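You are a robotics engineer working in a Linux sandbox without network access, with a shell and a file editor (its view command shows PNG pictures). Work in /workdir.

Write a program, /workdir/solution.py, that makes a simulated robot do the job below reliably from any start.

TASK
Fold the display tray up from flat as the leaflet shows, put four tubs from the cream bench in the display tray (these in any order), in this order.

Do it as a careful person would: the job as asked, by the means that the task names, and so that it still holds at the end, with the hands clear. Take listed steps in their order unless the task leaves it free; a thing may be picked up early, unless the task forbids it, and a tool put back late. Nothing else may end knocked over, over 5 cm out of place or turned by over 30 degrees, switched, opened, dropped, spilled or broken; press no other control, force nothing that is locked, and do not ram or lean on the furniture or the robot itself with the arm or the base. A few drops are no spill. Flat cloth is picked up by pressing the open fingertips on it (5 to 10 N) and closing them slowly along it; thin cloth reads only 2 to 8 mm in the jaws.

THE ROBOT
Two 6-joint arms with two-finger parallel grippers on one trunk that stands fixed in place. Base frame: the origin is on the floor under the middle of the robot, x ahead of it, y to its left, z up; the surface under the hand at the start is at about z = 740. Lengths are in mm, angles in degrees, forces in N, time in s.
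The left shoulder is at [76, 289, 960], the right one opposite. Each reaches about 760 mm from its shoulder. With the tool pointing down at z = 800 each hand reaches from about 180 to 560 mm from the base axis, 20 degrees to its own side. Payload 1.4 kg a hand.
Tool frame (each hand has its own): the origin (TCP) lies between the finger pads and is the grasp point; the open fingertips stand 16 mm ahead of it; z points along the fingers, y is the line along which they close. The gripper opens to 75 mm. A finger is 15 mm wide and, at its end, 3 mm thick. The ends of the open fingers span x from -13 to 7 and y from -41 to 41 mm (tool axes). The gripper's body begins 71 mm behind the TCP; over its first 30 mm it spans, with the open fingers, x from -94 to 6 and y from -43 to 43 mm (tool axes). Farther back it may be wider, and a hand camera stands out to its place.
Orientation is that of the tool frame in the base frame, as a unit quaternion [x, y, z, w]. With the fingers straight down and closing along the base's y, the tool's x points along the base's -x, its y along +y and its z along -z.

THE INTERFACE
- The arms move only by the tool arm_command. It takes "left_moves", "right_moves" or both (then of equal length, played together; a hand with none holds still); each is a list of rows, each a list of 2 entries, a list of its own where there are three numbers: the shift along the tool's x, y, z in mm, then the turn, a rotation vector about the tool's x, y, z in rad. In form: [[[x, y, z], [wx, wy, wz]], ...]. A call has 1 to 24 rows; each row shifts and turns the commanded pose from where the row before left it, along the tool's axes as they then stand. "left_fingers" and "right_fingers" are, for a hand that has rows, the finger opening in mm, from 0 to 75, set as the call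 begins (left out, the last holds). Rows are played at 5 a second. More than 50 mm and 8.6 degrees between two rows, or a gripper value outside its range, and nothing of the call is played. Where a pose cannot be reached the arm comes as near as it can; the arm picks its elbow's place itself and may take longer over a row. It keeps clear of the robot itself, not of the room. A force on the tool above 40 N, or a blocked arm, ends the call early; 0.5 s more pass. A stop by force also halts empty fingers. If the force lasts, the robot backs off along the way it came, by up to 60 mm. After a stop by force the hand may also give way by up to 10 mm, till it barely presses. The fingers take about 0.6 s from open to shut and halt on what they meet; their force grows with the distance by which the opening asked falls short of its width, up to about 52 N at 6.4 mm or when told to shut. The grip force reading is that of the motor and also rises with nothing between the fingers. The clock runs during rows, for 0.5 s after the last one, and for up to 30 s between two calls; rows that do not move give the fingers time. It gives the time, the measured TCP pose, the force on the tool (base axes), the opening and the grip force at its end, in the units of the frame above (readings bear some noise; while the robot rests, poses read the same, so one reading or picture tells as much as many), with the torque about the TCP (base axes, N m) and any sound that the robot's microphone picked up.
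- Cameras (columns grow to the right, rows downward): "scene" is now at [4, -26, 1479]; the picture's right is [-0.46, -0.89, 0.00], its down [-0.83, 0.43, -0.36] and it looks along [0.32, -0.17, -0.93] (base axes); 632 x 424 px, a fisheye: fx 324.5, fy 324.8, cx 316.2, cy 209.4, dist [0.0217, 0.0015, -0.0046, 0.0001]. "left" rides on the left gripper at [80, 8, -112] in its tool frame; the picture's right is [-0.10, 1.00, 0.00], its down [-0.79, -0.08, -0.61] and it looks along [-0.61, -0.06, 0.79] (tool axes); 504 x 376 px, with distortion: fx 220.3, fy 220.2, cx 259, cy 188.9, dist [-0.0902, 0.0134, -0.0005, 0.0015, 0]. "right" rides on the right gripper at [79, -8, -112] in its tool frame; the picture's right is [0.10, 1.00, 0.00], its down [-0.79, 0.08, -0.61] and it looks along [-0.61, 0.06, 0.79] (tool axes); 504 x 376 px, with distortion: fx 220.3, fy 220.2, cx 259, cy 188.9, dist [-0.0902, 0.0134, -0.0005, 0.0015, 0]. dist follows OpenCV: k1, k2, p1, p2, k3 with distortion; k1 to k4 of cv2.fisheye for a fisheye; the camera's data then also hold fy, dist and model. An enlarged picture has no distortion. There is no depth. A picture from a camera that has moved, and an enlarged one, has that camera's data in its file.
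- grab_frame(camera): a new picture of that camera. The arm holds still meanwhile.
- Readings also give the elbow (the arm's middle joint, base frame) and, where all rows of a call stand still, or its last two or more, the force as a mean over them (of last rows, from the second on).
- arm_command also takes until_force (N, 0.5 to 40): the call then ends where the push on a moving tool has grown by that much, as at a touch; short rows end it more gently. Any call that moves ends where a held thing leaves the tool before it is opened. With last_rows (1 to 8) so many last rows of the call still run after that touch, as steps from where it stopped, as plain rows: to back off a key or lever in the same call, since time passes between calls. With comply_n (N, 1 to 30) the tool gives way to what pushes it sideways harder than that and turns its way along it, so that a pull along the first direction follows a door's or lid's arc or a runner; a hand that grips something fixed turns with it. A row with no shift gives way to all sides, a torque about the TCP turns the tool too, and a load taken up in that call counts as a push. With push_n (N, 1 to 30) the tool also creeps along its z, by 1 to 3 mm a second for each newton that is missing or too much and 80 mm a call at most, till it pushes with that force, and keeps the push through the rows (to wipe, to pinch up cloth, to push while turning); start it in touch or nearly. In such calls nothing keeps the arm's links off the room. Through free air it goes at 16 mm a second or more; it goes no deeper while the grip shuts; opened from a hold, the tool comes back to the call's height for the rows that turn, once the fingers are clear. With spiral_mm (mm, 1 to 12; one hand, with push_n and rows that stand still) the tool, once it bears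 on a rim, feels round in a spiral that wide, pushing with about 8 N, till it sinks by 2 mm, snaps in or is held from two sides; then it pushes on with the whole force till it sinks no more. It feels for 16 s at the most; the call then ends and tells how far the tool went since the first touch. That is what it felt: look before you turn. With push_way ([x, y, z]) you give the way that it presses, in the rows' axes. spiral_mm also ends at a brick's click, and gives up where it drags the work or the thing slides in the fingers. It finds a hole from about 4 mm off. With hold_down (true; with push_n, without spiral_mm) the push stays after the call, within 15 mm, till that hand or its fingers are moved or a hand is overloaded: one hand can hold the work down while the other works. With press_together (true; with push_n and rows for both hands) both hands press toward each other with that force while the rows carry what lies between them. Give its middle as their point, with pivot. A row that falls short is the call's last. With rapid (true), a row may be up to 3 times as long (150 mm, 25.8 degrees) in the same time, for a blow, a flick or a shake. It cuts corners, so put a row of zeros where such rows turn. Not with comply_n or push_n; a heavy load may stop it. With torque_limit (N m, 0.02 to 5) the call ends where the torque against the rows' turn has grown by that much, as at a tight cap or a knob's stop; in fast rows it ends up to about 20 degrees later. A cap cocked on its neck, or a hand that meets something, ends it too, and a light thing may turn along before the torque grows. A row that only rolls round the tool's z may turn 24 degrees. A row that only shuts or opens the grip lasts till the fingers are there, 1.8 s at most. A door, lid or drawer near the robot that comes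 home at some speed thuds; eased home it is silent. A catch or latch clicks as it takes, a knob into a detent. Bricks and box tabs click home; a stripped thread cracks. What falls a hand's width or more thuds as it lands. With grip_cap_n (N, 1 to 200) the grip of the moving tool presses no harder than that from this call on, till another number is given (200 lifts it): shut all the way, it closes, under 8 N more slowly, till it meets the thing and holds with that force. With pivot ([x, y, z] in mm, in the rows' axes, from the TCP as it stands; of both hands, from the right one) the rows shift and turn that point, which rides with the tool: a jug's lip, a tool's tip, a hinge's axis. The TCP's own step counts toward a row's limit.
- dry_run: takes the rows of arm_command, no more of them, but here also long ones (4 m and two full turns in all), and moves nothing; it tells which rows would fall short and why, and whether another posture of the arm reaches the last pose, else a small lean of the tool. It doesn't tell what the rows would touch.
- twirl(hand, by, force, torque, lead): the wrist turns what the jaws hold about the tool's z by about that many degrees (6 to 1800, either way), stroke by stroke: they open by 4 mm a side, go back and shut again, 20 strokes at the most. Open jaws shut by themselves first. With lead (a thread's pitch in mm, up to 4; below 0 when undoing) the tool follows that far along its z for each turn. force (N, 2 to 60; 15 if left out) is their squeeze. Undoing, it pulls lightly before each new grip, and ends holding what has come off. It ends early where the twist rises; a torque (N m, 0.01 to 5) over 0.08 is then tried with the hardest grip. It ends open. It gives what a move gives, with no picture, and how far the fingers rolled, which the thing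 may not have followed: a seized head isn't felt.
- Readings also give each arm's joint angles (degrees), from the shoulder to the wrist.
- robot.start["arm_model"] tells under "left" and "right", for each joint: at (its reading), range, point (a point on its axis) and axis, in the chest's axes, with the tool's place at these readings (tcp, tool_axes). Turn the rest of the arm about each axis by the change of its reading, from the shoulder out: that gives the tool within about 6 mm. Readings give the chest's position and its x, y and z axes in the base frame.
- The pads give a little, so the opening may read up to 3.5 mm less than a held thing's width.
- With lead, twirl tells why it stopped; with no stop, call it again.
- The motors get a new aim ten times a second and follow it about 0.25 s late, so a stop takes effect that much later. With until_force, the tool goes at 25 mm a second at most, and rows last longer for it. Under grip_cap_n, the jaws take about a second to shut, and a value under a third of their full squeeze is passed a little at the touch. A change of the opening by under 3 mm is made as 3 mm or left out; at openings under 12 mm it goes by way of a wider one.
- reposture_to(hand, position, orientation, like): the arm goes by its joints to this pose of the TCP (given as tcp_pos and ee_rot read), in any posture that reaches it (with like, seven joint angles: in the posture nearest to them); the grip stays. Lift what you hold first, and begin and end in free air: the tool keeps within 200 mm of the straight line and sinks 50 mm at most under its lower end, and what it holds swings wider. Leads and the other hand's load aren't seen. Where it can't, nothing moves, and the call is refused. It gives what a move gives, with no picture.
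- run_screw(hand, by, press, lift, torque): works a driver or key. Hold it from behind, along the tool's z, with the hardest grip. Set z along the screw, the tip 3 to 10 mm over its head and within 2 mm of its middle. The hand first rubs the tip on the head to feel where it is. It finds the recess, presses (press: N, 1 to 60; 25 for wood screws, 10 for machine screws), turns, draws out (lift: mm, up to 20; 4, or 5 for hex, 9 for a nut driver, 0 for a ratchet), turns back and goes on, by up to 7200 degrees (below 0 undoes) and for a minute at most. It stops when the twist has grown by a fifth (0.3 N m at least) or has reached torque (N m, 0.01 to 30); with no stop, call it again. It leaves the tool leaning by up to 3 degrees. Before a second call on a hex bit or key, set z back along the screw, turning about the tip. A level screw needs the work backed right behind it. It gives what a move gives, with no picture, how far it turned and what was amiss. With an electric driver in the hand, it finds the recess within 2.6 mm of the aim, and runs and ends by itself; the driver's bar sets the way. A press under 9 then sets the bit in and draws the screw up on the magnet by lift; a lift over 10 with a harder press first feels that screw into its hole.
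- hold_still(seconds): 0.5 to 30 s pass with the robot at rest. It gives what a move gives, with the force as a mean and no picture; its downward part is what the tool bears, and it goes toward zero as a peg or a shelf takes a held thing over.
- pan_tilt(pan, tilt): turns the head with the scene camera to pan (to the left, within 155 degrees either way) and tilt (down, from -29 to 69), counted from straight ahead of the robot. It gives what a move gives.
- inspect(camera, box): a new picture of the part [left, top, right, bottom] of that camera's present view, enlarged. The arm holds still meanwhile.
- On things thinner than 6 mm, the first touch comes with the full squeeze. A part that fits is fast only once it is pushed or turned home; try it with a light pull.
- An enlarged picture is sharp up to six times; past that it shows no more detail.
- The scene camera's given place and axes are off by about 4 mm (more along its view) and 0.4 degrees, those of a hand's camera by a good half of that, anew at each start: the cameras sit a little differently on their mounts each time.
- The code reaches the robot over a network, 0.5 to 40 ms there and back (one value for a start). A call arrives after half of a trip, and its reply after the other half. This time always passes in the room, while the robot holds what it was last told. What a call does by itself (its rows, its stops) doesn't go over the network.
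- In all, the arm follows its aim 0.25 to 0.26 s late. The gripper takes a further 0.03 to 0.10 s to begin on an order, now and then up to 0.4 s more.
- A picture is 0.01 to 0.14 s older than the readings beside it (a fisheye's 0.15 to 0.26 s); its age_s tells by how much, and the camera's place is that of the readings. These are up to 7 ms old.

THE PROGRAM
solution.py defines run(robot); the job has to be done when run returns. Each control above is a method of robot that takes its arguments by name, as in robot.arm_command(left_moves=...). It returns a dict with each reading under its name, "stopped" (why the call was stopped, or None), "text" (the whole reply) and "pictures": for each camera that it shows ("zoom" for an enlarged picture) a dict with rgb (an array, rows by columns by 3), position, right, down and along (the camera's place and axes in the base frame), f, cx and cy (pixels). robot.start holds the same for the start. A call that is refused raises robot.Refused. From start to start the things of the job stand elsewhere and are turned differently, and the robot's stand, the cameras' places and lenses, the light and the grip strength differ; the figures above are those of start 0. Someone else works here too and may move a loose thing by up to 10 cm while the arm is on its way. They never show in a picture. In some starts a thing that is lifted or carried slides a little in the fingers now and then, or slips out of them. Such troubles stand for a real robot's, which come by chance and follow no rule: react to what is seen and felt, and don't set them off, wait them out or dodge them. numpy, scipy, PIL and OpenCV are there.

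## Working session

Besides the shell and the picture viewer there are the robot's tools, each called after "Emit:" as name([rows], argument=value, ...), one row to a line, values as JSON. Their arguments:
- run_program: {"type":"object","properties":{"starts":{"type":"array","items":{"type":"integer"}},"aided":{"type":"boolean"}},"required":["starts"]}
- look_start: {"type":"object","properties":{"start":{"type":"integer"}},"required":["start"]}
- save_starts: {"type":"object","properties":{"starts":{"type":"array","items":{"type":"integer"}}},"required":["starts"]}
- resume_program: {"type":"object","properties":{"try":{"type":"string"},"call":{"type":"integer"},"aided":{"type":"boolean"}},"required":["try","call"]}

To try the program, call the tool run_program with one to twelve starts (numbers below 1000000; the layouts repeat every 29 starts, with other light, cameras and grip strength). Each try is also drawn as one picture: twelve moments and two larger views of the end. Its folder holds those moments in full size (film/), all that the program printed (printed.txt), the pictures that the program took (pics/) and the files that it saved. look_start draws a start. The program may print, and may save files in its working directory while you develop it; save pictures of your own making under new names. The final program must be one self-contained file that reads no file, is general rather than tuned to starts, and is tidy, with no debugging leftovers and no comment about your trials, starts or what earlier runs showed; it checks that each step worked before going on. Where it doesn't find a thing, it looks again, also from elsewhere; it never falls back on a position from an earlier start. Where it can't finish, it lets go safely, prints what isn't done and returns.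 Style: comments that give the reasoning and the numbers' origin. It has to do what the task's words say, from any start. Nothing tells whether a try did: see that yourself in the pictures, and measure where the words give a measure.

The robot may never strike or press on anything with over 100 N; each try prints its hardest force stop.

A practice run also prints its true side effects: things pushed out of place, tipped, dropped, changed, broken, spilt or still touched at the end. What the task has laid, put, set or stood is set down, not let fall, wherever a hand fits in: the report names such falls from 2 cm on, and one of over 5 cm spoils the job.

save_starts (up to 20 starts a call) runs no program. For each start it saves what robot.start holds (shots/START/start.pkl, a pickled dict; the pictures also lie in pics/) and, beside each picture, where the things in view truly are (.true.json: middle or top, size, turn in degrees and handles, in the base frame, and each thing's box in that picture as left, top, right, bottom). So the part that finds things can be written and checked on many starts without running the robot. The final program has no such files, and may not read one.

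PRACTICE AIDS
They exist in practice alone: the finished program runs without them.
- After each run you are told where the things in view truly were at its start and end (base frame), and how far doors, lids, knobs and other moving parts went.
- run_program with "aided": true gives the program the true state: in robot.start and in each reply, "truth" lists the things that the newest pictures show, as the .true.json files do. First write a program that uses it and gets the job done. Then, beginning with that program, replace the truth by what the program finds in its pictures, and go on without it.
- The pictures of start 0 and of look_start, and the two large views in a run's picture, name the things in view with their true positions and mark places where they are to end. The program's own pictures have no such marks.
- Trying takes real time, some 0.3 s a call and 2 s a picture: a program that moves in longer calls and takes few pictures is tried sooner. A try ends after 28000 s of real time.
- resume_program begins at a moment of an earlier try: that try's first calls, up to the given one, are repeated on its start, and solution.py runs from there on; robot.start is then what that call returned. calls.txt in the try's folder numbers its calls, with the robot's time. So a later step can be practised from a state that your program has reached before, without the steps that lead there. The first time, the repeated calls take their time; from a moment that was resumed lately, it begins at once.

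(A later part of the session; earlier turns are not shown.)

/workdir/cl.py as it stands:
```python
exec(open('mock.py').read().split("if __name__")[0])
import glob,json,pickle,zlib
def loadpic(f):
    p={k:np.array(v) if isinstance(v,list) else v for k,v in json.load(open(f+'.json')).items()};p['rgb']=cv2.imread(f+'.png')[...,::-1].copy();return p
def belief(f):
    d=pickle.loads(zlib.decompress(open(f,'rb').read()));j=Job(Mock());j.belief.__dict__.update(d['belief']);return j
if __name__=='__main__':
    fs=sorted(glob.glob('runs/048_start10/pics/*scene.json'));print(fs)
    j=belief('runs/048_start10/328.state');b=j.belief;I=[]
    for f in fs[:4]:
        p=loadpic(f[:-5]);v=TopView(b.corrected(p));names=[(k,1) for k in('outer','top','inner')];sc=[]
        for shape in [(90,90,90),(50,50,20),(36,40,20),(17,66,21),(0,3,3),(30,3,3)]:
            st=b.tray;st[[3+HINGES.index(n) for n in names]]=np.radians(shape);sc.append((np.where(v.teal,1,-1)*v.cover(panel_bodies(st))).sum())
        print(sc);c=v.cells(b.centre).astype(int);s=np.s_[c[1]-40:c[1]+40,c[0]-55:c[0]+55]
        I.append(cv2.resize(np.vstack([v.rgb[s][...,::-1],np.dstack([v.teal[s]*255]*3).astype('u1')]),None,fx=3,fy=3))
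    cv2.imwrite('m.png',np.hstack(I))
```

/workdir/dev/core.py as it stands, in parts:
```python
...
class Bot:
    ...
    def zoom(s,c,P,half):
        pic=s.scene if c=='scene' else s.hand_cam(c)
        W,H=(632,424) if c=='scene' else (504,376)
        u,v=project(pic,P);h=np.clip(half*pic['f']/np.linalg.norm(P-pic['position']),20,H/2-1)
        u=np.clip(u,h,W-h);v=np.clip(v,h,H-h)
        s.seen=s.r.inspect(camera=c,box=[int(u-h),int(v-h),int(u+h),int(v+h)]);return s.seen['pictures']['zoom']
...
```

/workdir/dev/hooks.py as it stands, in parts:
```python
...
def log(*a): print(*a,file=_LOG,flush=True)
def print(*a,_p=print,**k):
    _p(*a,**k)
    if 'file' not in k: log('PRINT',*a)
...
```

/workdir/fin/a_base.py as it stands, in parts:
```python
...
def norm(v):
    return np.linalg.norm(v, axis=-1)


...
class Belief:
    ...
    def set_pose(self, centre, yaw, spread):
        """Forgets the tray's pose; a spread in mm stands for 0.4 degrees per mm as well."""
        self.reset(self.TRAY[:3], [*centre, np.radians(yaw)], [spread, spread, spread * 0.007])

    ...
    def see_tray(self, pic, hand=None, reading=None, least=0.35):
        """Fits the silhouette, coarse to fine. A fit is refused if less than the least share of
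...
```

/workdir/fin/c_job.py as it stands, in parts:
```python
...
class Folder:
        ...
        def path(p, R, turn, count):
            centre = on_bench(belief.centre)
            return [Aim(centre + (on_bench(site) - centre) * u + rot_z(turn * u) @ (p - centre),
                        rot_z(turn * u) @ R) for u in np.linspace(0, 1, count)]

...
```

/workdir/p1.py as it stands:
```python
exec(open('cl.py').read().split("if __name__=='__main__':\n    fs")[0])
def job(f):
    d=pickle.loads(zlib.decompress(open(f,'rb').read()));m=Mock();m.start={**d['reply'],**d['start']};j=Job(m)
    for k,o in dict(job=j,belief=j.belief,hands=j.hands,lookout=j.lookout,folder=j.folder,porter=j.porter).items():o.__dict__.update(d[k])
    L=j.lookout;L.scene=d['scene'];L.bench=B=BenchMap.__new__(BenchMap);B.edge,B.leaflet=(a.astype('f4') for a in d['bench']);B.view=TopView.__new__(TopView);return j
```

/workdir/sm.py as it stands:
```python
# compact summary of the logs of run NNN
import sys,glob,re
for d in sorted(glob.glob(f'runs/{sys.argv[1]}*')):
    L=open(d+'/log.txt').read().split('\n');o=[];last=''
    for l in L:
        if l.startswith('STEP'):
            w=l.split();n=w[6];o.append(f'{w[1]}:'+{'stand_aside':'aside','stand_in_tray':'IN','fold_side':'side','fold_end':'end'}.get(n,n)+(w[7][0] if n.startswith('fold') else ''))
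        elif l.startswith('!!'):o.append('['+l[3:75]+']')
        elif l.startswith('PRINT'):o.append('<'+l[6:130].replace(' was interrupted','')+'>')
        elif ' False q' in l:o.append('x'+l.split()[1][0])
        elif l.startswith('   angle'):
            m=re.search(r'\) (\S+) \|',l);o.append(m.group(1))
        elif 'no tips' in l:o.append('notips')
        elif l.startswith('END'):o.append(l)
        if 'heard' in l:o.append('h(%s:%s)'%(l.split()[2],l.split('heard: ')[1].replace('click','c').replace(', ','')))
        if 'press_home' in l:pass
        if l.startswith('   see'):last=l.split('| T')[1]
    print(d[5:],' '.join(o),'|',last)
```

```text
fold_end was interrupted: the edge of the card does not come up
Done: the tray is folded and locked, and the four tubs stand in it.

start 16: the program ran to its end; ended at 579 s after 386 calls; force stops 0; side effects: none; picture: runs/062_start16/film.png
truly, at the start (base frame, mm): display tray middle [449.0, 111.0, 741.0], turned -131.0 degrees; tub middle [423.0, -136.0, 780.0], turned -86.0 degrees; display tray inside top [452.0, 109.0, 743.0], turned -131.0 degrees; tub middle [281.0, 324.0, 780.0], turned -67.0 degrees; tub middle [293.0, -137.0, 780.0], turned -87.0 degrees; tub middle [502.0, 355.0, 780.0], turned -97.0 degrees; display tray right inner wall middle [341.0, -15.0, 741.0], turned to 0.0 degrees (shut 90.0, open 0.0); display tray right wall top middle [358.0, 5.0, 741.0], turned to 0.0 degrees (shut 90.0, open 0.0); display tray right front ear middle [291.0, 87.0, 741.0], turned to 0.0 degrees (shut 90.0, open 0.0); display tray right outer wall middle [376.0, 26.0, 741.0], turned to 0.0 degrees (shut 90.0, open 0.0); display tray front wall middle [369.0, 180.0, 741.0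], turned to 0.0 degrees (shut 90.0, open 0.0); display tray left front ear middle [449.0, 272.0, 741.0], turned to 0.0 degrees (shut 90.0, open 0.0); display tray right back ear middle [449.0, -49.0, 741.0], turned to 0.0 degrees (shut 90.0, open 0.0); display tray left outer wall middle [523.0, 197.0, 741.0], turned to 0.0 degrees (shut 90.0, open 0.0); display tray left wall top middle [540.0, 218.0, 741.0], turned to 0.0 degrees (shut 90.0, open 0.0); display tray left inner wall middle [558.0, 238.0, 741.0], turned to 0.0 degrees (shut 90.0, open 0.0)
truly, at the end (base frame, mm): display tray middle [425.0, 64.0, 741.0], turned 90.0 degrees; tub middle [463.0, 101.0, 783.0], turned -131.0 degrees; display tray inside top [421.0, 64.0, 743.0], turned 90.0 degrees; tub middle [399.0, 100.0, 783.0], turned -87.0 degrees; tub middle [459.0, 30.0, 783.0], turned -32.0 degrees; tub middle [392.0, 24.0, 783.0], turned -127.0 degrees; display tray right back ear middle [379.0, 149.0, 765.0], turned to 89.7 degrees (shut 90.0, open 0.0); display tray right wall top middle [425.0, 149.0, 790.0], turned to 86.5 degrees (shut 90.0, open 0.0); display tray right outer wall middle [425.0, 153.0, 766.0], turned to 89.4 degrees (shut 90.0, open 0.0); display tray right inner wall middle [425.0, 146.0, 766.0], turned to 92.6 degrees (shut 90.0, open 0.0); display tray back wall middle [343.0, 64.0, 766.0], turned to 89.4 degrees (shut 90.0, open 0.0)
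truly, parts that move: display tray right inner wall turns from 90 (shut) to 0 (open) degrees: 0 at the start, 0 to 109.9 on the way, 92.6 at the end; display tray right wall top turns from 90 (shut) to 0 (open) degrees: 0 at the start, 0 to 99.8 on the way, 86.5 at the end; display tray right front ear turns from 90 (shut) to 0 (open) degrees: 0 at the start, -78.9 to 159.6 on the way, 89.7 at the end; display tray right outer wall turns from 90 (shut) to 0 (open) degrees: 0 at the start, 0 to 90.5 on the way, 89.4 at the end; display tray front wall turns from 90 (shut) to 0 (open) degrees: 0 at the start, -0.1 to 161.3 on the way, 89.4 at the end; display tray left front ear turns from 90 (shut) to 0 (open) degrees: 0 at the start, -78.9 to 161.8 on the way, 89.6 at the end; display tray right back ear turns from 90 (shut) to 0 (open) degrees: 0 at the start, -78.1 to 158.5 on the way, 89.7 at the end; display tray left outer wall turns from 90 (shut) to 0 (open) degrees: 0 at the start, 0 to 91.7 on the way, 89.4 at the end
Done: the tray is folded and locked, and the four tubs stand in it.

start 18: the program ran to its end; ended at 631 s after 415 calls; force stops 0; side effects: none; picture: runs/062_start18/film.png
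truly, at the start (base frame, mm): display tray middle [467.0, 12.0, 741.0], turned -103.0 degrees; tub middle [565.0, 298.0, 780.0], turned -96.0 degrees; display tray inside top [471.0, 12.0, 743.0], turned -103.0 degrees; tub middle [604.0, -266.0, 780.0], turned -122.0 degrees; tub middle [442.0, 319.0, 780.0], turned -96.0 degrees; tub middle [415.0, -240.0, 780.0], turned -80.0 degrees; display tray left front ear middle [392.0, 154.0, 741.0], turned to 0.0 degrees (shut 90.0, open 0.0); display tray right front ear middle [339.0, -83.0, 741.0], turned to 0.0 degrees (shut 90.0, open 0.0); display tray front wall middle [364.0, 36.0, 741.0], turned to 0.0 degrees (shut 90.0, open 0.0); display tray left outer wall middle [492.0, 122.0, 741.0], turned to 0.0 degrees (shut 90.0, open 0.0); display tray right wall top middle [437.0, -124.0, 741.0], turned to 0.0 degrees (shut 90.0, open 0.0); display tray right outer wall middle [443.0, -97.0, 741.0], turned to 0.0 degrees (shut 90.0, open 0.0); display tray left wall top middle [498.0, 149.0, 741.0], turned to 0.0 degrees (shut 90.0, open 0.0); display tray right inner wall middle [431.0, -150.0, 741.0], turned to 0.0 degrees (shut 90.0, open 0.0); display tray left inner wall middle [503.0, 175.0, 741.0], turned to 0.0 degrees (shut 90.0, open 0.0); display tray right back ear middle [542.0, -129.0, 741.0], turned to 0.0 degrees (shut 90.0, open 0.0)
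truly, at the end (base frame, mm): display tray middle [454.0, -11.0, 741.0], turned -92.0 degrees; tub middle [487.0, 36.0, 783.0], turned 170.0 degrees; display tray inside top [458.0, -11.0, 743.0], turned -92.0 degrees; tub middle [430.0, -49.0, 783.0], turned -95.0 degrees; tub middle [417.0, 30.0, 783.0], turned -93.0 degrees; tub middle [493.0, -46.0, 783.0], turned -95.0 degrees; display tray left front ear middle [411.0, 75.0, 765.0], turned to 89.7 degrees (shut 90.0, open 0.0); display tray right front ear middle [406.0, -95.0, 765.0], turned to 89.7 degrees (shut 90.0, open 0.0)
truly, parts that move: display tray left front ear turns from 90 (shut) to 0 (open) degrees: 0 at the start, -77 to 167.2 on the way, 89.7 at the end; display tray right front ear turns from 90 (shut) to 0 (open) degrees: 0 at the start, -77 to 161.8 on the way, 89.7 at the end; display tray front wall turns from 90 (shut) to 0 (open) degrees: 0 at the start, -0.1 to 160.9 on the way, 89.4 at the end; display tray left outer wall turns from 90 (shut) to 0 (open) degrees: 0 at the start, 0 to 90.6 on the way, 89.4 at the end; display tray right wall top turns from 90 (shut) to 0 (open) degrees: 0 at the start, -0.1 to 99.8 on the way, 86.1 at the end; display tray right outer wall turns from 90 (shut) to 0 (open) degrees: 0 at the start, 0 to 92.4 on the way, 89.4 at the end; display tray left wall top turns from 90 (shut) to 0 (open) degrees: 0 at the start, 0 to 100 on the way, 93 at the end; display tray right inner wall turns from 90 (shut) to 0 (open) degrees: 0 at the start, 0 to 112.5 on the way, 93 at the end
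Done: the tray is folded and locked, and the four tubs stand in it.

start 19: the program ran to its end; ended at 552 s after 374 calls; force stops 0; side effects: none; picture: runs/062_start19/film.png
truly, at the start (base frame, mm): display tray middle [493.0, 40.0, 741.0], turned 27.0 degrees; tub middle [480.0, 333.0, 780.0], turned -84.0 degrees; display tray inside top [492.0, 44.0, 743.0], turned 27.0 degrees; tub middle [497.0, -309.0, 780.0], turned -120.0 degrees; tub middle [502.0, -178.0, 780.0], turned -120.0 degrees; tub middle [449.0, 216.0, 780.0], turned -63.0 degrees
truly, at the end (base frame, mm): display tray middle [447.0, -7.0, 741.0], turned 92.0 degrees; tub middle [482.0, -45.0, 783.0], turned -87.0 degrees; display tray inside top [443.0, -7.0, 743.0], turned 92.0 degrees; tub middle [408.0, -42.0, 783.0], turned -79.0 degrees; tub middle [417.0, 31.0, 783.0], turned -96.0 degrees; tub middle [477.0, 29.0, 783.0], turned -87.0 degrees; display tray left back ear middle [405.0, -94.0, 765.0], turned to 89.7 degrees (shut 90.0, open 0.0); display tray left wall top middle [450.0, -92.0, 790.0], turned to 90.3 degrees (shut 90.0, open 0.0); display tray right back ear middle [399.0, 76.0, 765.0], turned to 89.7 degrees (shut 90.0, open 0.0); display tray left outer wall middle [450.0, -96.0, 766.0], turned to 89.4 degrees (shut 90.0, open 0.0); display tray right wall top middle [444.0, 78.0, 790.0], turned to 87.9 degrees (shut 90.0, open 0.0)
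truly, parts that move: display tray back wall turns from 90 (shut) to 0 (open) degrees: 0 at the start, -0.1 to 161.1 on the way, 89.4 at the end; display tray left back ear turns from 90 (shut) to 0 (open) degrees: 0 at the start, -78.3 to 159.5 on the way, 89.7 at the end; display tray left front ear turns from 90 (shut) to 0 (open) degrees: 0 at the start, -78.5 to 160.2 on the way, 89.6 at the end; display tray left outer wall turns from 90 (shut) to 0 (open) degrees: 0 at the start, 0 to 93.4 on the way, 89.4 at the end; display tray left wall top turns from 90 (shut) to 0 (open) degrees: 0 at the start, 0 to 99.7 on the way, 90.3 at the end; display tray left inner wall turns from 90 (shut) to 0 (open) degrees: 0 at the start, 0 to 111.2 on the way, 88.8 at the end; display tray front wall turns from 90 (shut) to 0 (open) degrees: 0 at the start, -0.1 to 161.1 on the way, 89.4 at the end; display tray right outer wall turns from 90 (shut) to 0 (open) degrees: 0 at the start, 0 to 90.5 on the way, 89.4 at the end
Done: the tray is folded and locked, and the four tubs stand in it.

start 20: the program ran to its end; ended at 504 s after 339 calls; force stops 0; side effects: none; picture: runs/062_start20/film.png
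truly, at the start (base frame, mm): display tray middle [421.0, 42.0, 741.0], turned -62.0 degrees; tub middle [384.0, 345.0, 780.0], turned -132.0 degrees; display tray inside top [425.0, 44.0, 743.0], turned -62.0 degrees; tub middle [257.0, -255.0, 780.0], turned -92.0 degrees; tub middle [299.0, 269.0, 780.0], turned -64.0 degrees; tub middle [453.0, -345.0, 780.0], turned -52.0 degrees; display tray left front ear middle [272.0, 101.0, 741.0], turned to 0.0 degrees (shut 90.0, open 0.0); display tray right front ear middle [386.0, -114.0, 741.0], turned to 0.0 degrees (shut 90.0, open 0.0); display tray left wall top middle [356.0, 166.0, 741.0], turned to 0.0 degrees (shut 90.0, open 0.0); display tray left outer wall middle [368.0, 141.0, 741.0], turned to 0.0 degrees (shut 90.0, open 0.0); display tray left inner wall middle [343.0, 189.0, 741.0], turned to 0.0 degrees (shut 90.0, open 0.0); display tray front wall middle [328.0, -7.0, 741.0], turned to 0.0 degrees (shut 90.0, open 0.0); display tray right wall top middle [486.0, -82.0, 741.0], turned to 0.0 degrees (shut 90.0, open 0.0); display tray right inner wall middle [499.0, -105.0, 741.0], turned to 0.0 degrees (shut 90.0, open 0.0); display tray right outer wall middle [474.0, -57.0, 741.0], turned to 0.0 degrees (shut 90.0, open 0.0); display tray left back ear middle [456.0, 198.0, 741.0], turned to 0.0 degrees (shut 90.0, open 0.0)
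truly, at the end (base frame, mm): display tray middle [431.0, -13.0, 741.0], turned 92.0 degrees; tub middle [401.0, -49.0, 783.0], turned -94.0 degrees; display tray inside top [427.0, -13.0, 743.0], turned 92.0 degrees; tub middle [473.0, -46.0, 783.0], turned -71.0 degrees; tub middle [461.0, 22.0, 783.0], turned 13.0 degrees; tub middle [401.0, 22.0, 783.0], turned -151.0 degrees; display tray left back ear middle [388.0, -99.0, 765.0], turned to 89.7 degrees (shut 90.0, open 0.0); display tray left wall top middle [434.0, -98.0, 790.0], turned to 85.9 degrees (shut 90.0, open 0.0); display tray right back ear middle [382.0, 71.0, 765.0], turned to 89.7 degrees (shut 90.0, open 0.0); display tray left outer wall middle [434.0, -101.0, 766.0], turned to 89.4 degrees (shut 90.0, open 0.0); display tray right wall top middle [428.0, 72.0, 790.0], turned to 90.3 degrees (shut 90.0, open 0.0)
truly, parts that move: display tray left front ear turns from 90 (shut) to 0 (open) degrees: 0 at the start, -78.6 to 159.2 on the way, 89.6 at the end; display tray right front ear turns from 90 (shut) to 0 (open) degrees: 0 at the start, -78.6 to 170.1 on the way, 89.7 at the end; display tray left wall top turns from 90 (shut) to 0 (open) degrees: 0 at the start, 0 to 99.7 on the way, 85.9 at the end; display tray left outer wall turns from 90 (shut) to 0 (open) degrees: 0 at the start, 0 to 92.6 on the way, 89.4 at the end; display tray left inner wall turns from 90 (shut) to 0 (open) degrees: 0 at the start, 0 to 111.2 on the way, 93.2 at the end; display tray front wall turns from 90 (shut) to 0 (open) degrees: 0 at the start, -0.1 to 161.2 on the way, 89.4 at the end; display tray right wall top turns from 90 (shut) to 0 (open) degrees: 0 at the start, 0 to 99.9 on the way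, 90.3 at the end; display tray right inner wall turns from 90 (shut) to 0 (open) degrees: 0 at the start, 0 to 110 on the way, 88.8 at the end
Done: the tray is folded and locked, and the four tubs stand in it.

start 21: the program ran to its end; ended at 560 s after 379 calls; force stops 1, the hardest at 40 N; side effects: none; picture: runs/062_start21/film.png
truly, at the start (base frame, mm): display tray middle [504.0, -61.0, 741.0], turned -83.0 degrees; tub middle [464.0, -385.0, 780.0], turned -84.0 degrees; display tray inside top [508.0, -61.0, 743.0], turned -83.0 degrees; tub middle [454.0, 218.0, 780.0], turned -65.0 degrees; tub middle [401.0, -294.0, 780.0], turned -75.0 degrees; tub middle [358.0, 219.0, 780.0], turned -92.0 degrees; display tray left front ear middle [386.0, 48.0, 741.0], turned to 0.0 degrees (shut 90.0, open 0.0); display tray right front ear middle [414.0, -194.0, 741.0], turned to 0.0 degrees (shut 90.0, open 0.0); display tray front wall middle [399.0, -73.0, 741.0], turned to 0.0 degrees (shut 90.0, open 0.0); display tray left inner wall middle [485.0, 105.0, 741.0], turned to 0.0 degrees (shut 90.0, open 0.0); display tray left wall top middle [488.0, 78.0, 741.0], turned to 0.0 degrees (shut 90.0, open 0.0); display tray left outer wall middle [491.0, 51.0, 741.0], turned to 0.0 degrees (shut 90.0, open 0.0); display tray right outer wall middle [516.0, -173.0, 741.0], turned to 0.0 degrees (shut 90.0, open 0.0); display tray right wall top middle [520.0, -200.0, 741.0], turned to 0.0 degrees (shut 90.0, open 0.0); display tray right inner wall middle [523.0, -227.0, 741.0], turned to 0.0 degrees (shut 90.0, open 0.0); display tray left back ear middle [593.0, 72.0, 741.0], turned to 0.0 degrees (shut 90.0, open 0.0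)
truly, at the end (base frame, mm): display tray middle [450.0, -13.0, 741.0], turned 92.0 degrees; tub middle [489.0, -45.0, 783.0], turned -47.0 degrees; display tray inside top [446.0, -13.0, 743.0], turned 92.0 degrees; tub middle [424.0, 27.0, 783.0], turned -76.0 degrees; tub middle [484.0, 27.0, 783.0], turned -146.0 degrees; tub middle [420.0, -49.0, 783.0], turned -57.0 degrees; display tray left back ear middle [408.0, -99.0, 765.0], turned to 89.7 degrees (shut 90.0, open 0.0); display tray right back ear middle [403.0, 71.0, 765.0], turned to 89.7 degrees (shut 90.0, open 0.0); display tray left wall top middle [453.0, -98.0, 790.0], turned to 85.2 degrees (shut 90.0, open 0.0); display tray right wall top middle [448.0, 72.0, 789.0], turned to 92.2 degrees (shut 90.0, open 0.0); display tray left outer wall middle [453.0, -101.0, 766.0], turned to 89.4 degrees (shut 90.0, open 0.0)
truly, parts that move: display tray left front ear turns from 90 (shut) to 0 (open) degrees: 0 at the start, -78.2 to 160.1 on the way, 89.6 at the end; display tray right front ear turns from 90 (shut) to 0 (open) degrees: 0 at the start, -78.2 to 168.6 on the way, 89.7 at the end; display tray front wall turns from 90 (shut) to 0 (open) degrees: 0 at the start, -0.1 to 161 on the way, 89.4 at the end; display tray left inner wall turns from 90 (shut) to 0 (open) degrees: 0 at the start, 0 to 111.6 on the way, 93.9 at the end; display tray left wall top turns from 90 (shut) to 0 (open) degrees: 0 at the start, -0.1 to 99.1 on the way, 85.2 at the end; display tray left outer wall turns from 90 (shut) to 0 (open) degrees: 0 at the start, -0.1 to 92.5 on the way, 89.4 at the end; display tray right outer wall turns from 90 (shut) to 0 (open) degrees: 0 at the start, 0 to 90.5 on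 the way, 89.4 at the end; display tray right wall top turns from 90 (shut) to 0 (open) degrees: 0 at the start, 0 to 99.9 on the way, 92.2 at the end
drag was interrupted: stopped in row 9 (left hand): the force on the tool passed its limit at 40 N (the readings are from after the stop); the commanded pose is now the measured one
Done: the tray is folded and locked, and the four tubs stand in it.
```

```bash
cd /workdir; cp -r fin fin_062; python3 sm.py 062
```

```text
062_start10 5:calibrate 38:aside 51:aside 64:aside 77:drag 86:drag 95:drag 104:sider 84 86 80 146:sidel 84 90 77 188:swivel 199:endr h(tuck:cc) 242:endl h(tuck:cc) 300:IN 316:IN 333:IN 349:IN 365:None <Done: the tray is folded and locked, and the four tubs stand in it.> END t 538 real 1068 |  (446,-9,741|-88) lfe=90 lwt=92
062_start13 5:calibrate 38:aside 51:aside 64:drag [drag stopped in row 8 (left hand): the force on the tool passed its limi] <drag: stopped in row 8 (left hand): the force on the tool passed its limit at 40 N (the readings are from af> xs 77:drag 86:drag 95:drag 104:sider 84 85 82 146:sidel 86 88 79 189:swivel 200:endr h(tuck:cc) 266:endl h(tuck:cc) 318:IN 334:IN 350:IN 366:IN 382:None <Done: the tray is folded and locked, and the four tubs stand in it.> END t 571 real 1059 |  (441,6,741|89) lfe=90 liw=90 low=89 lwt=89 rfe=90 rwt=91
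062_start14 5:calibrate 38:aside 51:aside 64:aside 77:aside 90:drag 99:drag 108:drag 117:sider 84 87 83 159:sidel 84 88 78 201:swivel 212:endr h(tuck:cc) 263:endl h(tuck:cc) 315:IN 331:IN 347:IN 363:IN 379:None <Done: the tray is folded and locked, and the four tubs stand in it.> END t 571 real 1077 |  (446,-11,741|-88) lfe=90 row=89 rwt=89
062_start15 5:calibrate notips 39:aside 52:aside 65:drag 74:drag 83:sider 86 88 81 134:sidel 84 88 80 184:swivel 195:endr <fold_end: the edge of the card does not come up> 233:endr h(tuck:cc) 284:endl h(tuck:cc) 328:IN 344:IN 361:IN 377:IN 394:None <Done: the tray is folded and locked, and the four tubs stand in it.> END t 589 real 1102 |  (436,80,741|-89) fw=89 lfe=90 liw=98 low=90 lwt=81
062_start16 5:calibrate 38:aside 51:aside 64:aside 77:aside 90:drag 99:drag 108:sider 84 86 82 158:sidel 82 87 78 208:swivel 219:endr h(tuck:cc) 277:endl h(tuck:cc) 320:IN 337:IN 354:IN 370:IN 386:None <Done: the tray is folded and locked, and the four tubs stand in it.> END t 579 real 1056 |  (425,64,741|-90) bw=89 riw=93 row=89 rwt=86
062_start17 5:calibrate 38:aside 51:aside 64:aside 77:aside 90:drag xs 100:drag 109:sider 86 90 80 152:sidel 86 92 80 195:swivel [swivel a pose is out of reach ["right hand out of reach, approached as f] <swivel: a pose is out of reach> 210:endr h(tuck:cc) 267:aside 280:endl h(tuck:cc) 331:IN 347:IN 364:IN 380:IN 396:None <Done: the tray is folded and locked, and the four tubs stand in it.> END t 594 real 1116 |  (496,21,741|-90) lfe=90
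062_start18 5:calibrate 38:aside 51:aside 64:aside 77:drag 86:drag 95:drag 104:sider 84 42 80 42 42 166:sider 86 186:sidel 84 89 80 228:swivel 239:endr h(tuck:cc) 290:endl h(tuck:cc) 334:IN 350:IN 367:IN 383:IN 399:IN 415:None <Done: the tray is folded and locked, and the four tubs stand in it.> END t 631 real 1156 |  (454,-11,741|88) lfe=90
062_start19 5:calibrate 38:aside 51:aside 64:aside 77:aside 90:drag 99:drag 108:sider 86 85 82 151:sidel 84 86 81 193:swivel 204:endr h(tuck:cc) 247:endl h(tuck:cc) 307:IN 323:IN 339:IN 355:IN 374:None <Done: the tray is folded and locked, and the four tubs stand in it.> END t 551 real 1050 |  (447,-7,741|-88) low=89 lwt=90 rbe=90 rwt=88
062_start20 5:calibrate 38:aside 51:drag 60:drag 69:drag 78:sider 84 88 80 120:sidel 84 88 78 162:swivel 173:endr h(tuck:cc) 223:endl h(tuck:cc) 275:IN 291:IN 307:IN 323:IN 339:None <Done: the tray is folded and locked, and the four tubs stand in it.> END t 504 real 965 |  (431,-13,741|-88) low=89 lwt=86 rbe=90 rwt=90
062_start21 5:calibrate 38:aside 51:aside 64:aside 77:drag [drag stopped in row 9 (left hand): the force on the tool passed its limi] <drag: stopped in row 9 (left hand): the force on the tool passed its limit at 40 N (the readings are from af> xs 90:drag 99:drag 108:drag 117:sider 84 86 82 160:sidel 86 86 82 203:swivel 214:endr h(tuck:cc) 256:endl h(tuck:cc) 314:IN 330:IN 347:IN 363:IN 379:None <Done: the tray is folded and locked, and the four tubs stand in it.> END t 560 real 1122 |  (450,-13,741|-88) lbe=90 low=89 lwt=85 rwt=92
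062_start3 5:calibrate 38:aside 51:aside 64:aside 77:drag 86:sider 84 86 82 128:sidel 84 87 78 170:swivel 181:endr h(tuck:cc) 224:endl h(tuck:cc) 276:IN 292:IN 308:IN 324:IN 340:None <Done: the tray is folded and locked, and the four tubs stand in it.> END t 508 real 1015 |  (446,-8,741|-88) lfe=90 rfe=90 row=89 rwt=87
062_start8 5:calibrate 38:aside 51:aside 64:aside 77:drag 86:drag 95:drag 104:sider 84 83 80 155:sidel 88 88 82 198:swivel 209:endr h(tuck:cc) 276:endl h(tuck:cc) 320:IN 336:IN xl 354:IN 370:IN 386:IN 402:IN 418:IN 434:None <Done: the tray is folded and locked, and the four tubs stand in it.> END t 649 real 1247 |  (462,72,741|-90) bw=89 riw=85 row=89 rwt=94
```

```bash
cd /workdir && awk '/STEP 320/,0' runs/062_start8/log.txt | grep -v "approach\|  tubs" | cut -c1-200 | sed -n 1,75p
```

```text
STEP 320 t 491 real 1013 stand_in_tray site [430.  75.]
 324   496 pick        l [354.3 -37.2  50.2] L [0 0] e [-0.2 -2.4  0.2] F [0 0 2] w 74.5 0.1
 325   498 pick        l [355.1 -35.   49.1] L [0 0] e [ 0.5 -0.2 -0.8] F [0 1 2] w 46.2 17.1
 326   502 transfer    l [ 32.7  37.7 114. ] L [1 0] e [-3.3  1.7 -0.8] F [ 2 -5 -1] w 46.2 17.2
   see left True q 0.62 m 6 [439.5  76.9] 89.8 [86 82 83 88 83 87 89 90 90 91 90 90] | T (445,75,741|89) bw=89 fw=89 liw=95 low=89 lwt=84 rbe=90 rfe=90 riw=85 row=89 rwt=94
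 329   504 put_down    l [36.1 34.4 62.7] L [0 0] e [ 0.3 -1.5 -1.5] F [0 0 1] w 46.2 17.6
 330   505 put_down    l [35.9 34.3 47.3] L [0 0] e [-0.6 -0.8 -1.1] F [ 3 -5  1] w 46.2 17.6
 331   506 put_down    l [35.8 34.5 46.4] L [ 0 -1] e [-0.7 -0.6 -2. ] F [ 3 -8  1] w 60.3 0.1
 332   508 put_down    l [ 33.2  39.2 116.8] L [1 1] e [-2.6  3.1 -1.8] F [ 3 -6  0] w 60.3 0.1
   see scene True q 0.80 m 4 [434.   76.1] 89.6 [86 82 83 88 84 87 89 90 90 91 90 90] | T (445,75,741|89) bw=89 rbe=90 rfe=90 riw=85 row=89 rwt=94
   found [ 342.2 -316.5] [304.1 429.3] [ 486.3 -341.6] filled 1 | T  (483,109,783) (317,428,780) (351,-320,780) (495,-346,780)
STEP 336 t 511 real 1044 stand_in_tray site [430.  75.]
 340   516 pick        l [ 356.7 -134.4   50.8] L [-2  4] e [-0.7 -2.7  0.6] F [-1  0  1] w 75.0 0.2
 341   518 pick        l [ 358.7 -131.8   49.5] L [-3  4] e [ 1.1 -0.2 -0.5] F [-2 -2  0] w 44.1 17.1
 343   527 transfer    l [-52.2  56.3 147.5] L [8 5] e [-13.8  18.9   2. ] F [ 4 -5 -3] w 44.1 17.0
   see left False q 0.15 m 17 [434.   76.1] 89.6 [86 82 83 88 84 87 89 90 90 91 90 90] | T (445,75,741|89) bw=89 fw=89 lbe=90 liw=95 low=89 lwt=84 rfe=90 riw=85 row=89 rwt=94
   see scene True q 0.60 m 0 [434.2  76.1] 89.5 [86 82 83 89 84 87 89 90 90 91 90 90] | T (445,75,741|89) bw=89 fw=89 lbe=90 liw=95 low=89 lwt=84 rfe=90 riw=85 row=89 rwt=94
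 347   530 put_down    l [-40.9  36.8  65. ] L [5 0] e [-3.3  0.5  0.5] F [0 0 0] w 44.1 17.5
 348   531 put_down    l [-38.4  33.6  47.3] L [5 0] e [-1.6 -0.1 -1.1] F [ 4 -5  2] w 44.1 16.5
 349   532 put_down    l [-38.6  34.1  47.1] L [5 0] e [-1.8  0.4 -1.3] F [ 4 -5  1] w 60.1 0.1
 350   533 put_down    l [-40.1  38.4 115.9] L [5 1] e [-2.4  2.  -2.9] F [ 3 -4  0] w 60.1 0.0
   see scene True q 0.75 m 2 [434.3  76.1] 89.5 [86 83 83 89 84 87 89 90 90 91 90 90] | T (445,75,741|89) bw=89 rbe=90 rfe=90 riw=85 row=89 rwt=94
   found [ 342.  -316.5] [ 486.2 -341.6] filled 2 | T  (483,109,783) (479,41,783) (351,-320,780) (495,-346,780)
STEP 354 t 538 real 1085 stand_in_tray site [430.  75.]
 358   542 pick        r [400.9 -91.9  52.1] L [0 4] e [ 3.3 -2.   1.9] F [ 1 -1  1] w 75.0 0.1
 359   545 pick        r [400.3 -88.   50.6] L [0 5] e [2.7 1.7 0.6] F [-1  0  1] w 45.8 17.1
 360   548 transfer    r [ 33.1 -28.6 115. ] L [2 6] e [-1.9  4.1 -1.4] F [ 5 -3 -1] w 45.8 17.0
   see right True q 0.61 m 18 [445.6  77.2] 89.8 [86 83 83 89 84 87 89 90 90 91 90 90] | T (445,75,741|89) bw=89 fw=89 lbe=90 liw=95 low=89 lwt=84 rbe=90 riw=85 row=89 rwt=94
 363   551 put_down    r [ 38.5 -31.5  63.1] L [1 5] e [ 3.5  1.6 -2.5] F [ 5 -6  0] w 45.8 16.2
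 364   552 put_down    r [ 40.7 -32.6  52.1] L [1 4] e [3.7 1.4 2.6] F [-4  4 10] w 45.8 16.7
 365   553 put_down    r [ 38.8 -30.   49.3] L [1 5] e [ 1.8  3.9 -0.1] F [ 7 -6  0] w 59.6 0.1
 366   554 put_down    r [ 33.2 -23.5 120.5] L [2 6] e [-1.4  9.2  1.8] F [ 3 -3  0] w 59.6 0.0
   see scene True q 0.56 m 2 [447.6  75.9] 89.5 [86 83 83 89 84 87 89 90 90 91 90 90] | T (445,75,741|89) bw=89 riw=85 row=89 rwt=94
   found [468.3  44.2] [ 485.5 -341.8] filled 2 | T  (483,109,783) (479,41,783) (421,33,783) (495,-346,780)
STEP 370 t 559 real 1116 stand_in_tray site [430.  75.]
 374   566 pick        l [-35.7  21.3  48.6] L [7 7] e [ 0.5 -1.8 -1.8] F [ 1 -1  1] w 75.0 0.0
 375   568 pick        l [-37.8  24.8  47.6] L [7 8] e [-1.5  1.4 -2.5] F [ 4 -6  0] w 45.1 16.4
 376   570 transfer    l [-42.3  41.6 145.1] L [7 8] e [-2.9  1.7 -0.1] F [ 2 -6  0] w 45.1 16.6
   see left True q 0.25 m 12 [454.9  71.6] 89.0 [86 83 83 89 84 87 89 90 90 91 90 90] | T (445,75,741|89) bw=89 fw=89 lbe=90 liw=95 low=89 lwt=84 rbe=90 riw=85 row=89 rwt=94
 379   573 put_down    l [-41.1  40.7  58.9] L [6 7] e [-2.4  0.6 -3.6] F [ 4 -8 -1] w 44.3 17.7
 380   574 put_down    l [-39.2  38.7  48. ] L [6 7] e [-2.1  1.4  2.2] F [ 4 -7  6] w 44.3 17.1
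 381   576 put_down    l [-38.6  37.9  45.8] L [6 7] e [-1.6  0.8 -0.1] F [1 0 2] w 60.3 0.1
 382   577 put_down    l [-45.4  49.1 118.7] L [8 9] e [-6.5  8.7  0.3] F [ 2 -2  0] w 60.3 0.0
   see scene True q 0.75 m 6 [445.7  74.6] -89.7 [86 83 83 89 84 87 88 90 90 91 90 90] | T (458,74,741|-90) bw=89 riw=85 row=89 rwt=94
   found [437.   32.8] [496.5  29. ] [ 485.3 -341.6] filled 1 | T  (496,109,783) (507,28,783) (450,31,783) (495,-346,780)
STEP 386 t 581 real 1147 stand_in_tray site [430.  75.]
 390   588 pick        l [-39.8  -7.9  51.5] L [1 4] e [ 1.7 -3.9  1.2] F [-1  3 11] w 75.0 0.1
 391   591 pick        l [-41.3  -2.3  45.5] L [1 5] e [-0.   1.4 -4.5] F [-1  2  1] w 45.4 16.0
 392   593 transfer    l [-36.4 -38.2 109.6] L [2 3] e [ 1.2 -4.1 -2.2] F [-4  6 -1] w 45.4 16.2
   see left True q 0.56 m 5 [450.4  74. ] 89.9 [86 83 83 89 84 87 88 90 90 91 90 90] | T (459,74,741|-90) bw=89 fw=89 lbe=90 liw=94 low=89 lwt=85 rbe=90 riw=85 row=89 rwt=94
 395   595 put_down    l [-38.8 -35.7  59.7] L [3 4] e [-0.8 -2.  -0.8] F [ 1 -1  2] w 45.4 16.1
 396   596 put_down    l [-38.2 -36.5  44.5] L [3 3] e [-1.9 -1.1 -0.4] F [ 2 -2  3] w 45.4 16.4
 397   597 put_down    l [-37.8 -36.7  43.6] L [3 3] e [-1.5 -1.3 -1.4] F [ 4 -5  0] w 60.5 0.0
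 398   598 put_down    l [-39.4 -32.5 116.3] L [3 4] e [-1.4  1.1 -2.6] F [-1  0 -1] w 60.5 0.1
   see scene True q 0.76 m 3 [446.3  75.1] 90.0 [86 83 84 89 84 87 89 90 90 91 90 90] | T (459,74,741|-90) bw=89 riw=85 row=89 rwt=94
   found [493.6  24.5] [ 485.3 -341.5] filled 2 | T  (497,108,783) (507,22,783) (422,35,783) (495,-346,780)
STEP 402 t 602 real 1179 stand_in_tray site [430.  75.]
 406   610 pick        l [-52.9  49.3  52.3] L [ 8 11] e [ 0.6 -4.8  1.4] F [ 4 -4  6] w 75.0 0.0
 407   612 pick        l [-58.   51.1  50.6] L [ 9 12] e [-4.3 -3.3  0.1] F [ 2 -6  5] w 44.5 17.7
 408   614 transfer    l [-39.2  37.9 114.3] L [10 11] e [-0.8 -0.8 -2.4] F [-5  6  0] w 44.5 17.3
   see left True q 0.52 m 1 [447.7  75.1] 90.0 [86 83 84 89 84 87 89 90 90 91 90 90] | T (462,72,741|-90) bw=89 fw=89 lbe=90 liw=94 low=89 lwt=85 rbe=90 riw=85 row=89 rwt=94
 411   616 put_down    l [-39.2  36.6  64.1] L [10 11] e [-0.7 -2.1 -1.6] F [ 0 -2  1] w 44.5 17.4
 412   618 put_down    l [-37.2  34.3  49.3] L [10 10] e [-1.2 -0.7  0.5] F [ 4 -6  6] w 44.3 16.1
 413   619 put_down    l [-37.5  34.7  46.1] L [10 10] e [-1.6 -0.2 -2.7] F [ 1 -1  2] w 60.3 0.1
 414   620 put_down    l [-41.9  43.3 119.3] L [11 11] e [-3.2  4.4  0.1] F [ 1 -3  0] w 60.3 0.0
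   see scene True q 0.76 m 3 [449.   73.3] 89.8 [86 83 84 89 84 87 89 90 90 91 90 90] | T (462,72,741|-90) bw=89 riw=85 row=89 rwt=94
   found [ 485.3 -341.4] filled 3 | T  (499,106,783) (492,37,783) (424,34,783) (495,-346,780)
STEP 418 t 624 real 1209 stand_in_tray site [430.  75.]
 422   629 pick        r [422.6  42.8  52.6] L [-2 24] e [ 2.3 -2.1  1.1] F [0 0 2] w 74.8 0.3
 423   632 pick        r [423.5  46.1  52.3] L [-2 25] e [3.2 1.  0.9] F [-1 -1  1] w 45.1 18.7
 424   637 transfer    r [-37.3 -26.2 150.6] L [12 22] e [2.9 2.7 0.4] F [ 6 -4 -2] w 44.5 16.8
   see right True q 0.58 m 0 [449.7  73.7] 89.5 [86 83 84 89 84 87 88 90 90 91 90 90] | T (462,72,741|-90) bw=89 fw=89 lbe=90 liw=94 low=89 lwt=85 rbe=90 riw=85 row=89 rwt=94
 427   640 put_down    r [-35.9 -29.6  66. ] L [12 21] e [ 3.9 -0.3 -1.4] F [1 0 2] w 44.5 16.2
 428   641 put_down    r [-32.9 -32.1  52.5] L [11 21] e [2.2 1.3 3.5] F [-2  1 10] w 44.5 16.3
 429   642 put_down    r [-32.7 -32.2  49.5] L [11 21] e [2.4 1.2 0.5] F [1 1 2] w 59.6 0.0
```

```bash
cd /workdir && cat > drift.py <<'E'
import sys,glob,re
for d in sorted(glob.glob('runs/'+sys.argv[1]+'*')):
    o=[]
    for l in open(d+'/log.txt'):
        m=re.match(r'\s+see (\w)\w+ True q (\S+) m (\S+) \[\s*(\S+)\s+(\S+)\s*\].*T \((\S+?),(\S+?),',l)
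        if m:o.append('%s%+.0f,%+.0f%s'%(m[1],float(m[4])-float(m[6]),float(m[5])-float(m[7]),'(m%s)'%m[3] if float(m[3])>15 else ''))
        if l.startswith('STEP'):o.append('|'+l.split()[6][:6])
    print(d[5:],*o[-int(sys.argv[2]):],'\n')
E
python3 drift.py 062_start8 200; python3 drift.py 062 14 | grep .
```

```text
062_start8 s+2,+5 |calibr r-1,+3 r-2,+3 r-6,-2 r-8,-2 l-9,-1 l-10,-1 l-10,+0 l-12,+2 s-11,+2 |stand_ s-11,+2 |stand_ s-11,+2 |stand_ s-11,+2 |drag s-10,+3(m17) |drag s-10,+2 |drag s-10,+2 |fold_s l-9,+3 r-8,+1 r-8,+3 r-9,+3 s-11,+2 |fold_s r-10,+2 l-11,+3 l-10,+3 s-11,+2 |swivel l-10,+3 s-11,+3 |fold_e l-11,+3 r-8,+1 r-9,+1 r-9,+1 s-11,+2 |fold_e r-10,+1 l-7,+4 l-6,+4 s-11,+1 |stand_ l-6,+2 s-11,+1 |stand_ s-11,+1 s-11,+1 |stand_ r+1,+2(m18) s+3,+1 |stand_ l+10,-3 s-12,+1 |stand_ l-9,+0 s-13,+1 |stand_ l-14,+3 s-13,+1 |stand_ r-12,+2 s-13,+1 |None 

062_start10 s+2,+6 |stand_ r-1,+3 s+3,+7 |stand_ l+2,+4 s+3,+7 |stand_ l+3,+7 s+3,+7 |stand_ r+3,+6 s+3,+7 |None 
062_start13 s-7,+0 |stand_ l-3,-1 s-7,+0 |stand_ l-9,-2 s-7,+1 |stand_ r+2,+0 s-7,+1 |stand_ r-2,+1 s-8,+1 |None 
062_start14 s+0,+0 |stand_ r+3,-1 s+0,+1 |stand_ r-3,+2 s+0,+0 |stand_ l+8,+2 s-0,+0 |stand_ l+4,+0 s-0,+0 |None 
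062_start15 s-2,-3 |stand_ r+2,-1 s-2,-3 |stand_ l-2,-2 s-2,-3 |stand_ l+5,-2 s-2,-3 |stand_ r-2,+1 s-2,-3 |None 
062_start16 s+7,-2 |stand_ l+9,-4 s+7,-2 |stand_ r+6,+2 s+7,-2 |stand_ l+15,-2 s+7,-2 |stand_ r+6,-3 s+7,-3 |None 
062_start17 s-6,+4 |stand_ r-3,+3 s-6,+4 |stand_ r-8,+5 s-6,+4 |stand_ r-6,+3 s-6,+5 |stand_ l-6,+6 s-7,+4 |None 
062_start18 s+3,+9 |stand_ l+2,+6 s+3,+10 |stand_ r+13,+9 s+17,+9 |stand_ l+5,+8(m20) s+3,+10 |stand_ l+8,+10 s+3,+10 |None 
062_start19 s-5,-1 |stand_ r+1,-0 s-4,-1 |stand_ r-6,+1 s-4,-1 |stand_ l+3,-1 s-4,-1 |stand_ l-5,-2 s-5,-1 |None 
062_start20 s+3,+4 |stand_ r+6,+5 s+3,+3 |stand_ r+4,+6 s+3,+3 |stand_ l+11,+5 s+3,+3 |stand_ l+8,+2 s+1,+3 |None 
062_start21 s-5,+5 |stand_ r-2,+6 s-5,+5 |stand_ l-5,+3 s-5,+5 |stand_ r+2,+4 s-5,+5 |stand_ l+3,+6 s-6,+5 |None 
062_start3 s+1,-0 |stand_ r+5,-1 s+1,-0 |stand_ r+1,+2 s+1,-0 |stand_ l+10,+1 s+1,-0 |stand_ l+0,+0 s+1,-0 |None 
062_start8 s+3,+1 |stand_ l+10,-3 s-12,+1 |stand_ l-9,+0 s-13,+1 |stand_ l-14,+3 s-13,+1 |stand_ r-12,+2 s-13,+1 |None 
```

```bash
cd /workdir && cat > lock.py <<'E'
exec(open('p1.py').read())
import os,copy
from multiprocessing import Pool
def one(d):
    st=sorted(glob.glob(d+'/*.state'),key=lambda f:int(os.path.basename(f)[:-6]));j=job(st[-1]);b=j.belief;o=[]
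    for f in sorted(glob.glob(d+'/pics/*zoom.json'))[-2:-1]:
        pic=loadpic(f[:-5]);c,y=b.centre,b.yaw;x,P=b.x.copy(),b.P.copy()
        for dx,dy in((0,0),(8,0),(14,0),(22,0),(35,0),(-10,0),(-20,0),(0,12),(0,30),(12,12)):
            b.x,b.P=x.copy(),P.copy();b.set_pose(c+[dx,dy],y,6);ok=b.see_tray(pic,least=0);e=norm(b.centre-c)
            o.append(('.' if e<2.5 else '%.0f'%e)+'/%.0f'%(b.quality[0]*100))
    return d[5:]+' '+' '.join(o)
cv2.setNumThreads(1)
with Pool(4) as p:print('\n'.join(p.map(one,sorted(glob.glob('runs/062*')))))
E
nproc; OMP_NUM_THREADS=1 python3 lock.py
```

```text
2
062_start10 ./69 ./69 14/46 26/51 26/50 ./69 ./69 ./69 28/28 14/46
062_start13 ./83 ./83 14/57 26/69 26/69 ./83 ./83 ./83 37/28 14/57
062_start14 ./75 ./75 14/56 26/70 26/70 ./75 ./75 ./75 29/25 14/56
062_start15 ./78 ./78 14/63 26/71 26/71 ./78 ./78 ./78 36/24 14/62
062_start16 ./75 ./74 13/52 25/63 25/64 ./75 ./74 ./75 29/23 13/52
062_start17 ./87 ./86 16/55 16/55 30/55 ./86 ./87 ./86 34/32 16/55
062_start18 ./75 ./76 14/60 26/64 27/65 ./76 15/44 ./76 29/24 14/60
062_start19 ./78 ./78 14/60 26/65 27/65 ./77 ./77 ./78 28/24 14/60
062_start20 ./68 ./68 13/45 25/61 25/62 ./68 ./68 ./67 32/26 13/45
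062_start21 ./78 ./78 14/59 27/69 27/70 ./78 ./77 ./78 29/25 14/60
062_start3 ./75 ./75 14/54 26/59 26/59 ./74 ./76 ./75 36/24 14/55
062_start8 ./78 ./78 15/58 15/59 27/58 ./78 ./78 ./78 36/28 15/59
```

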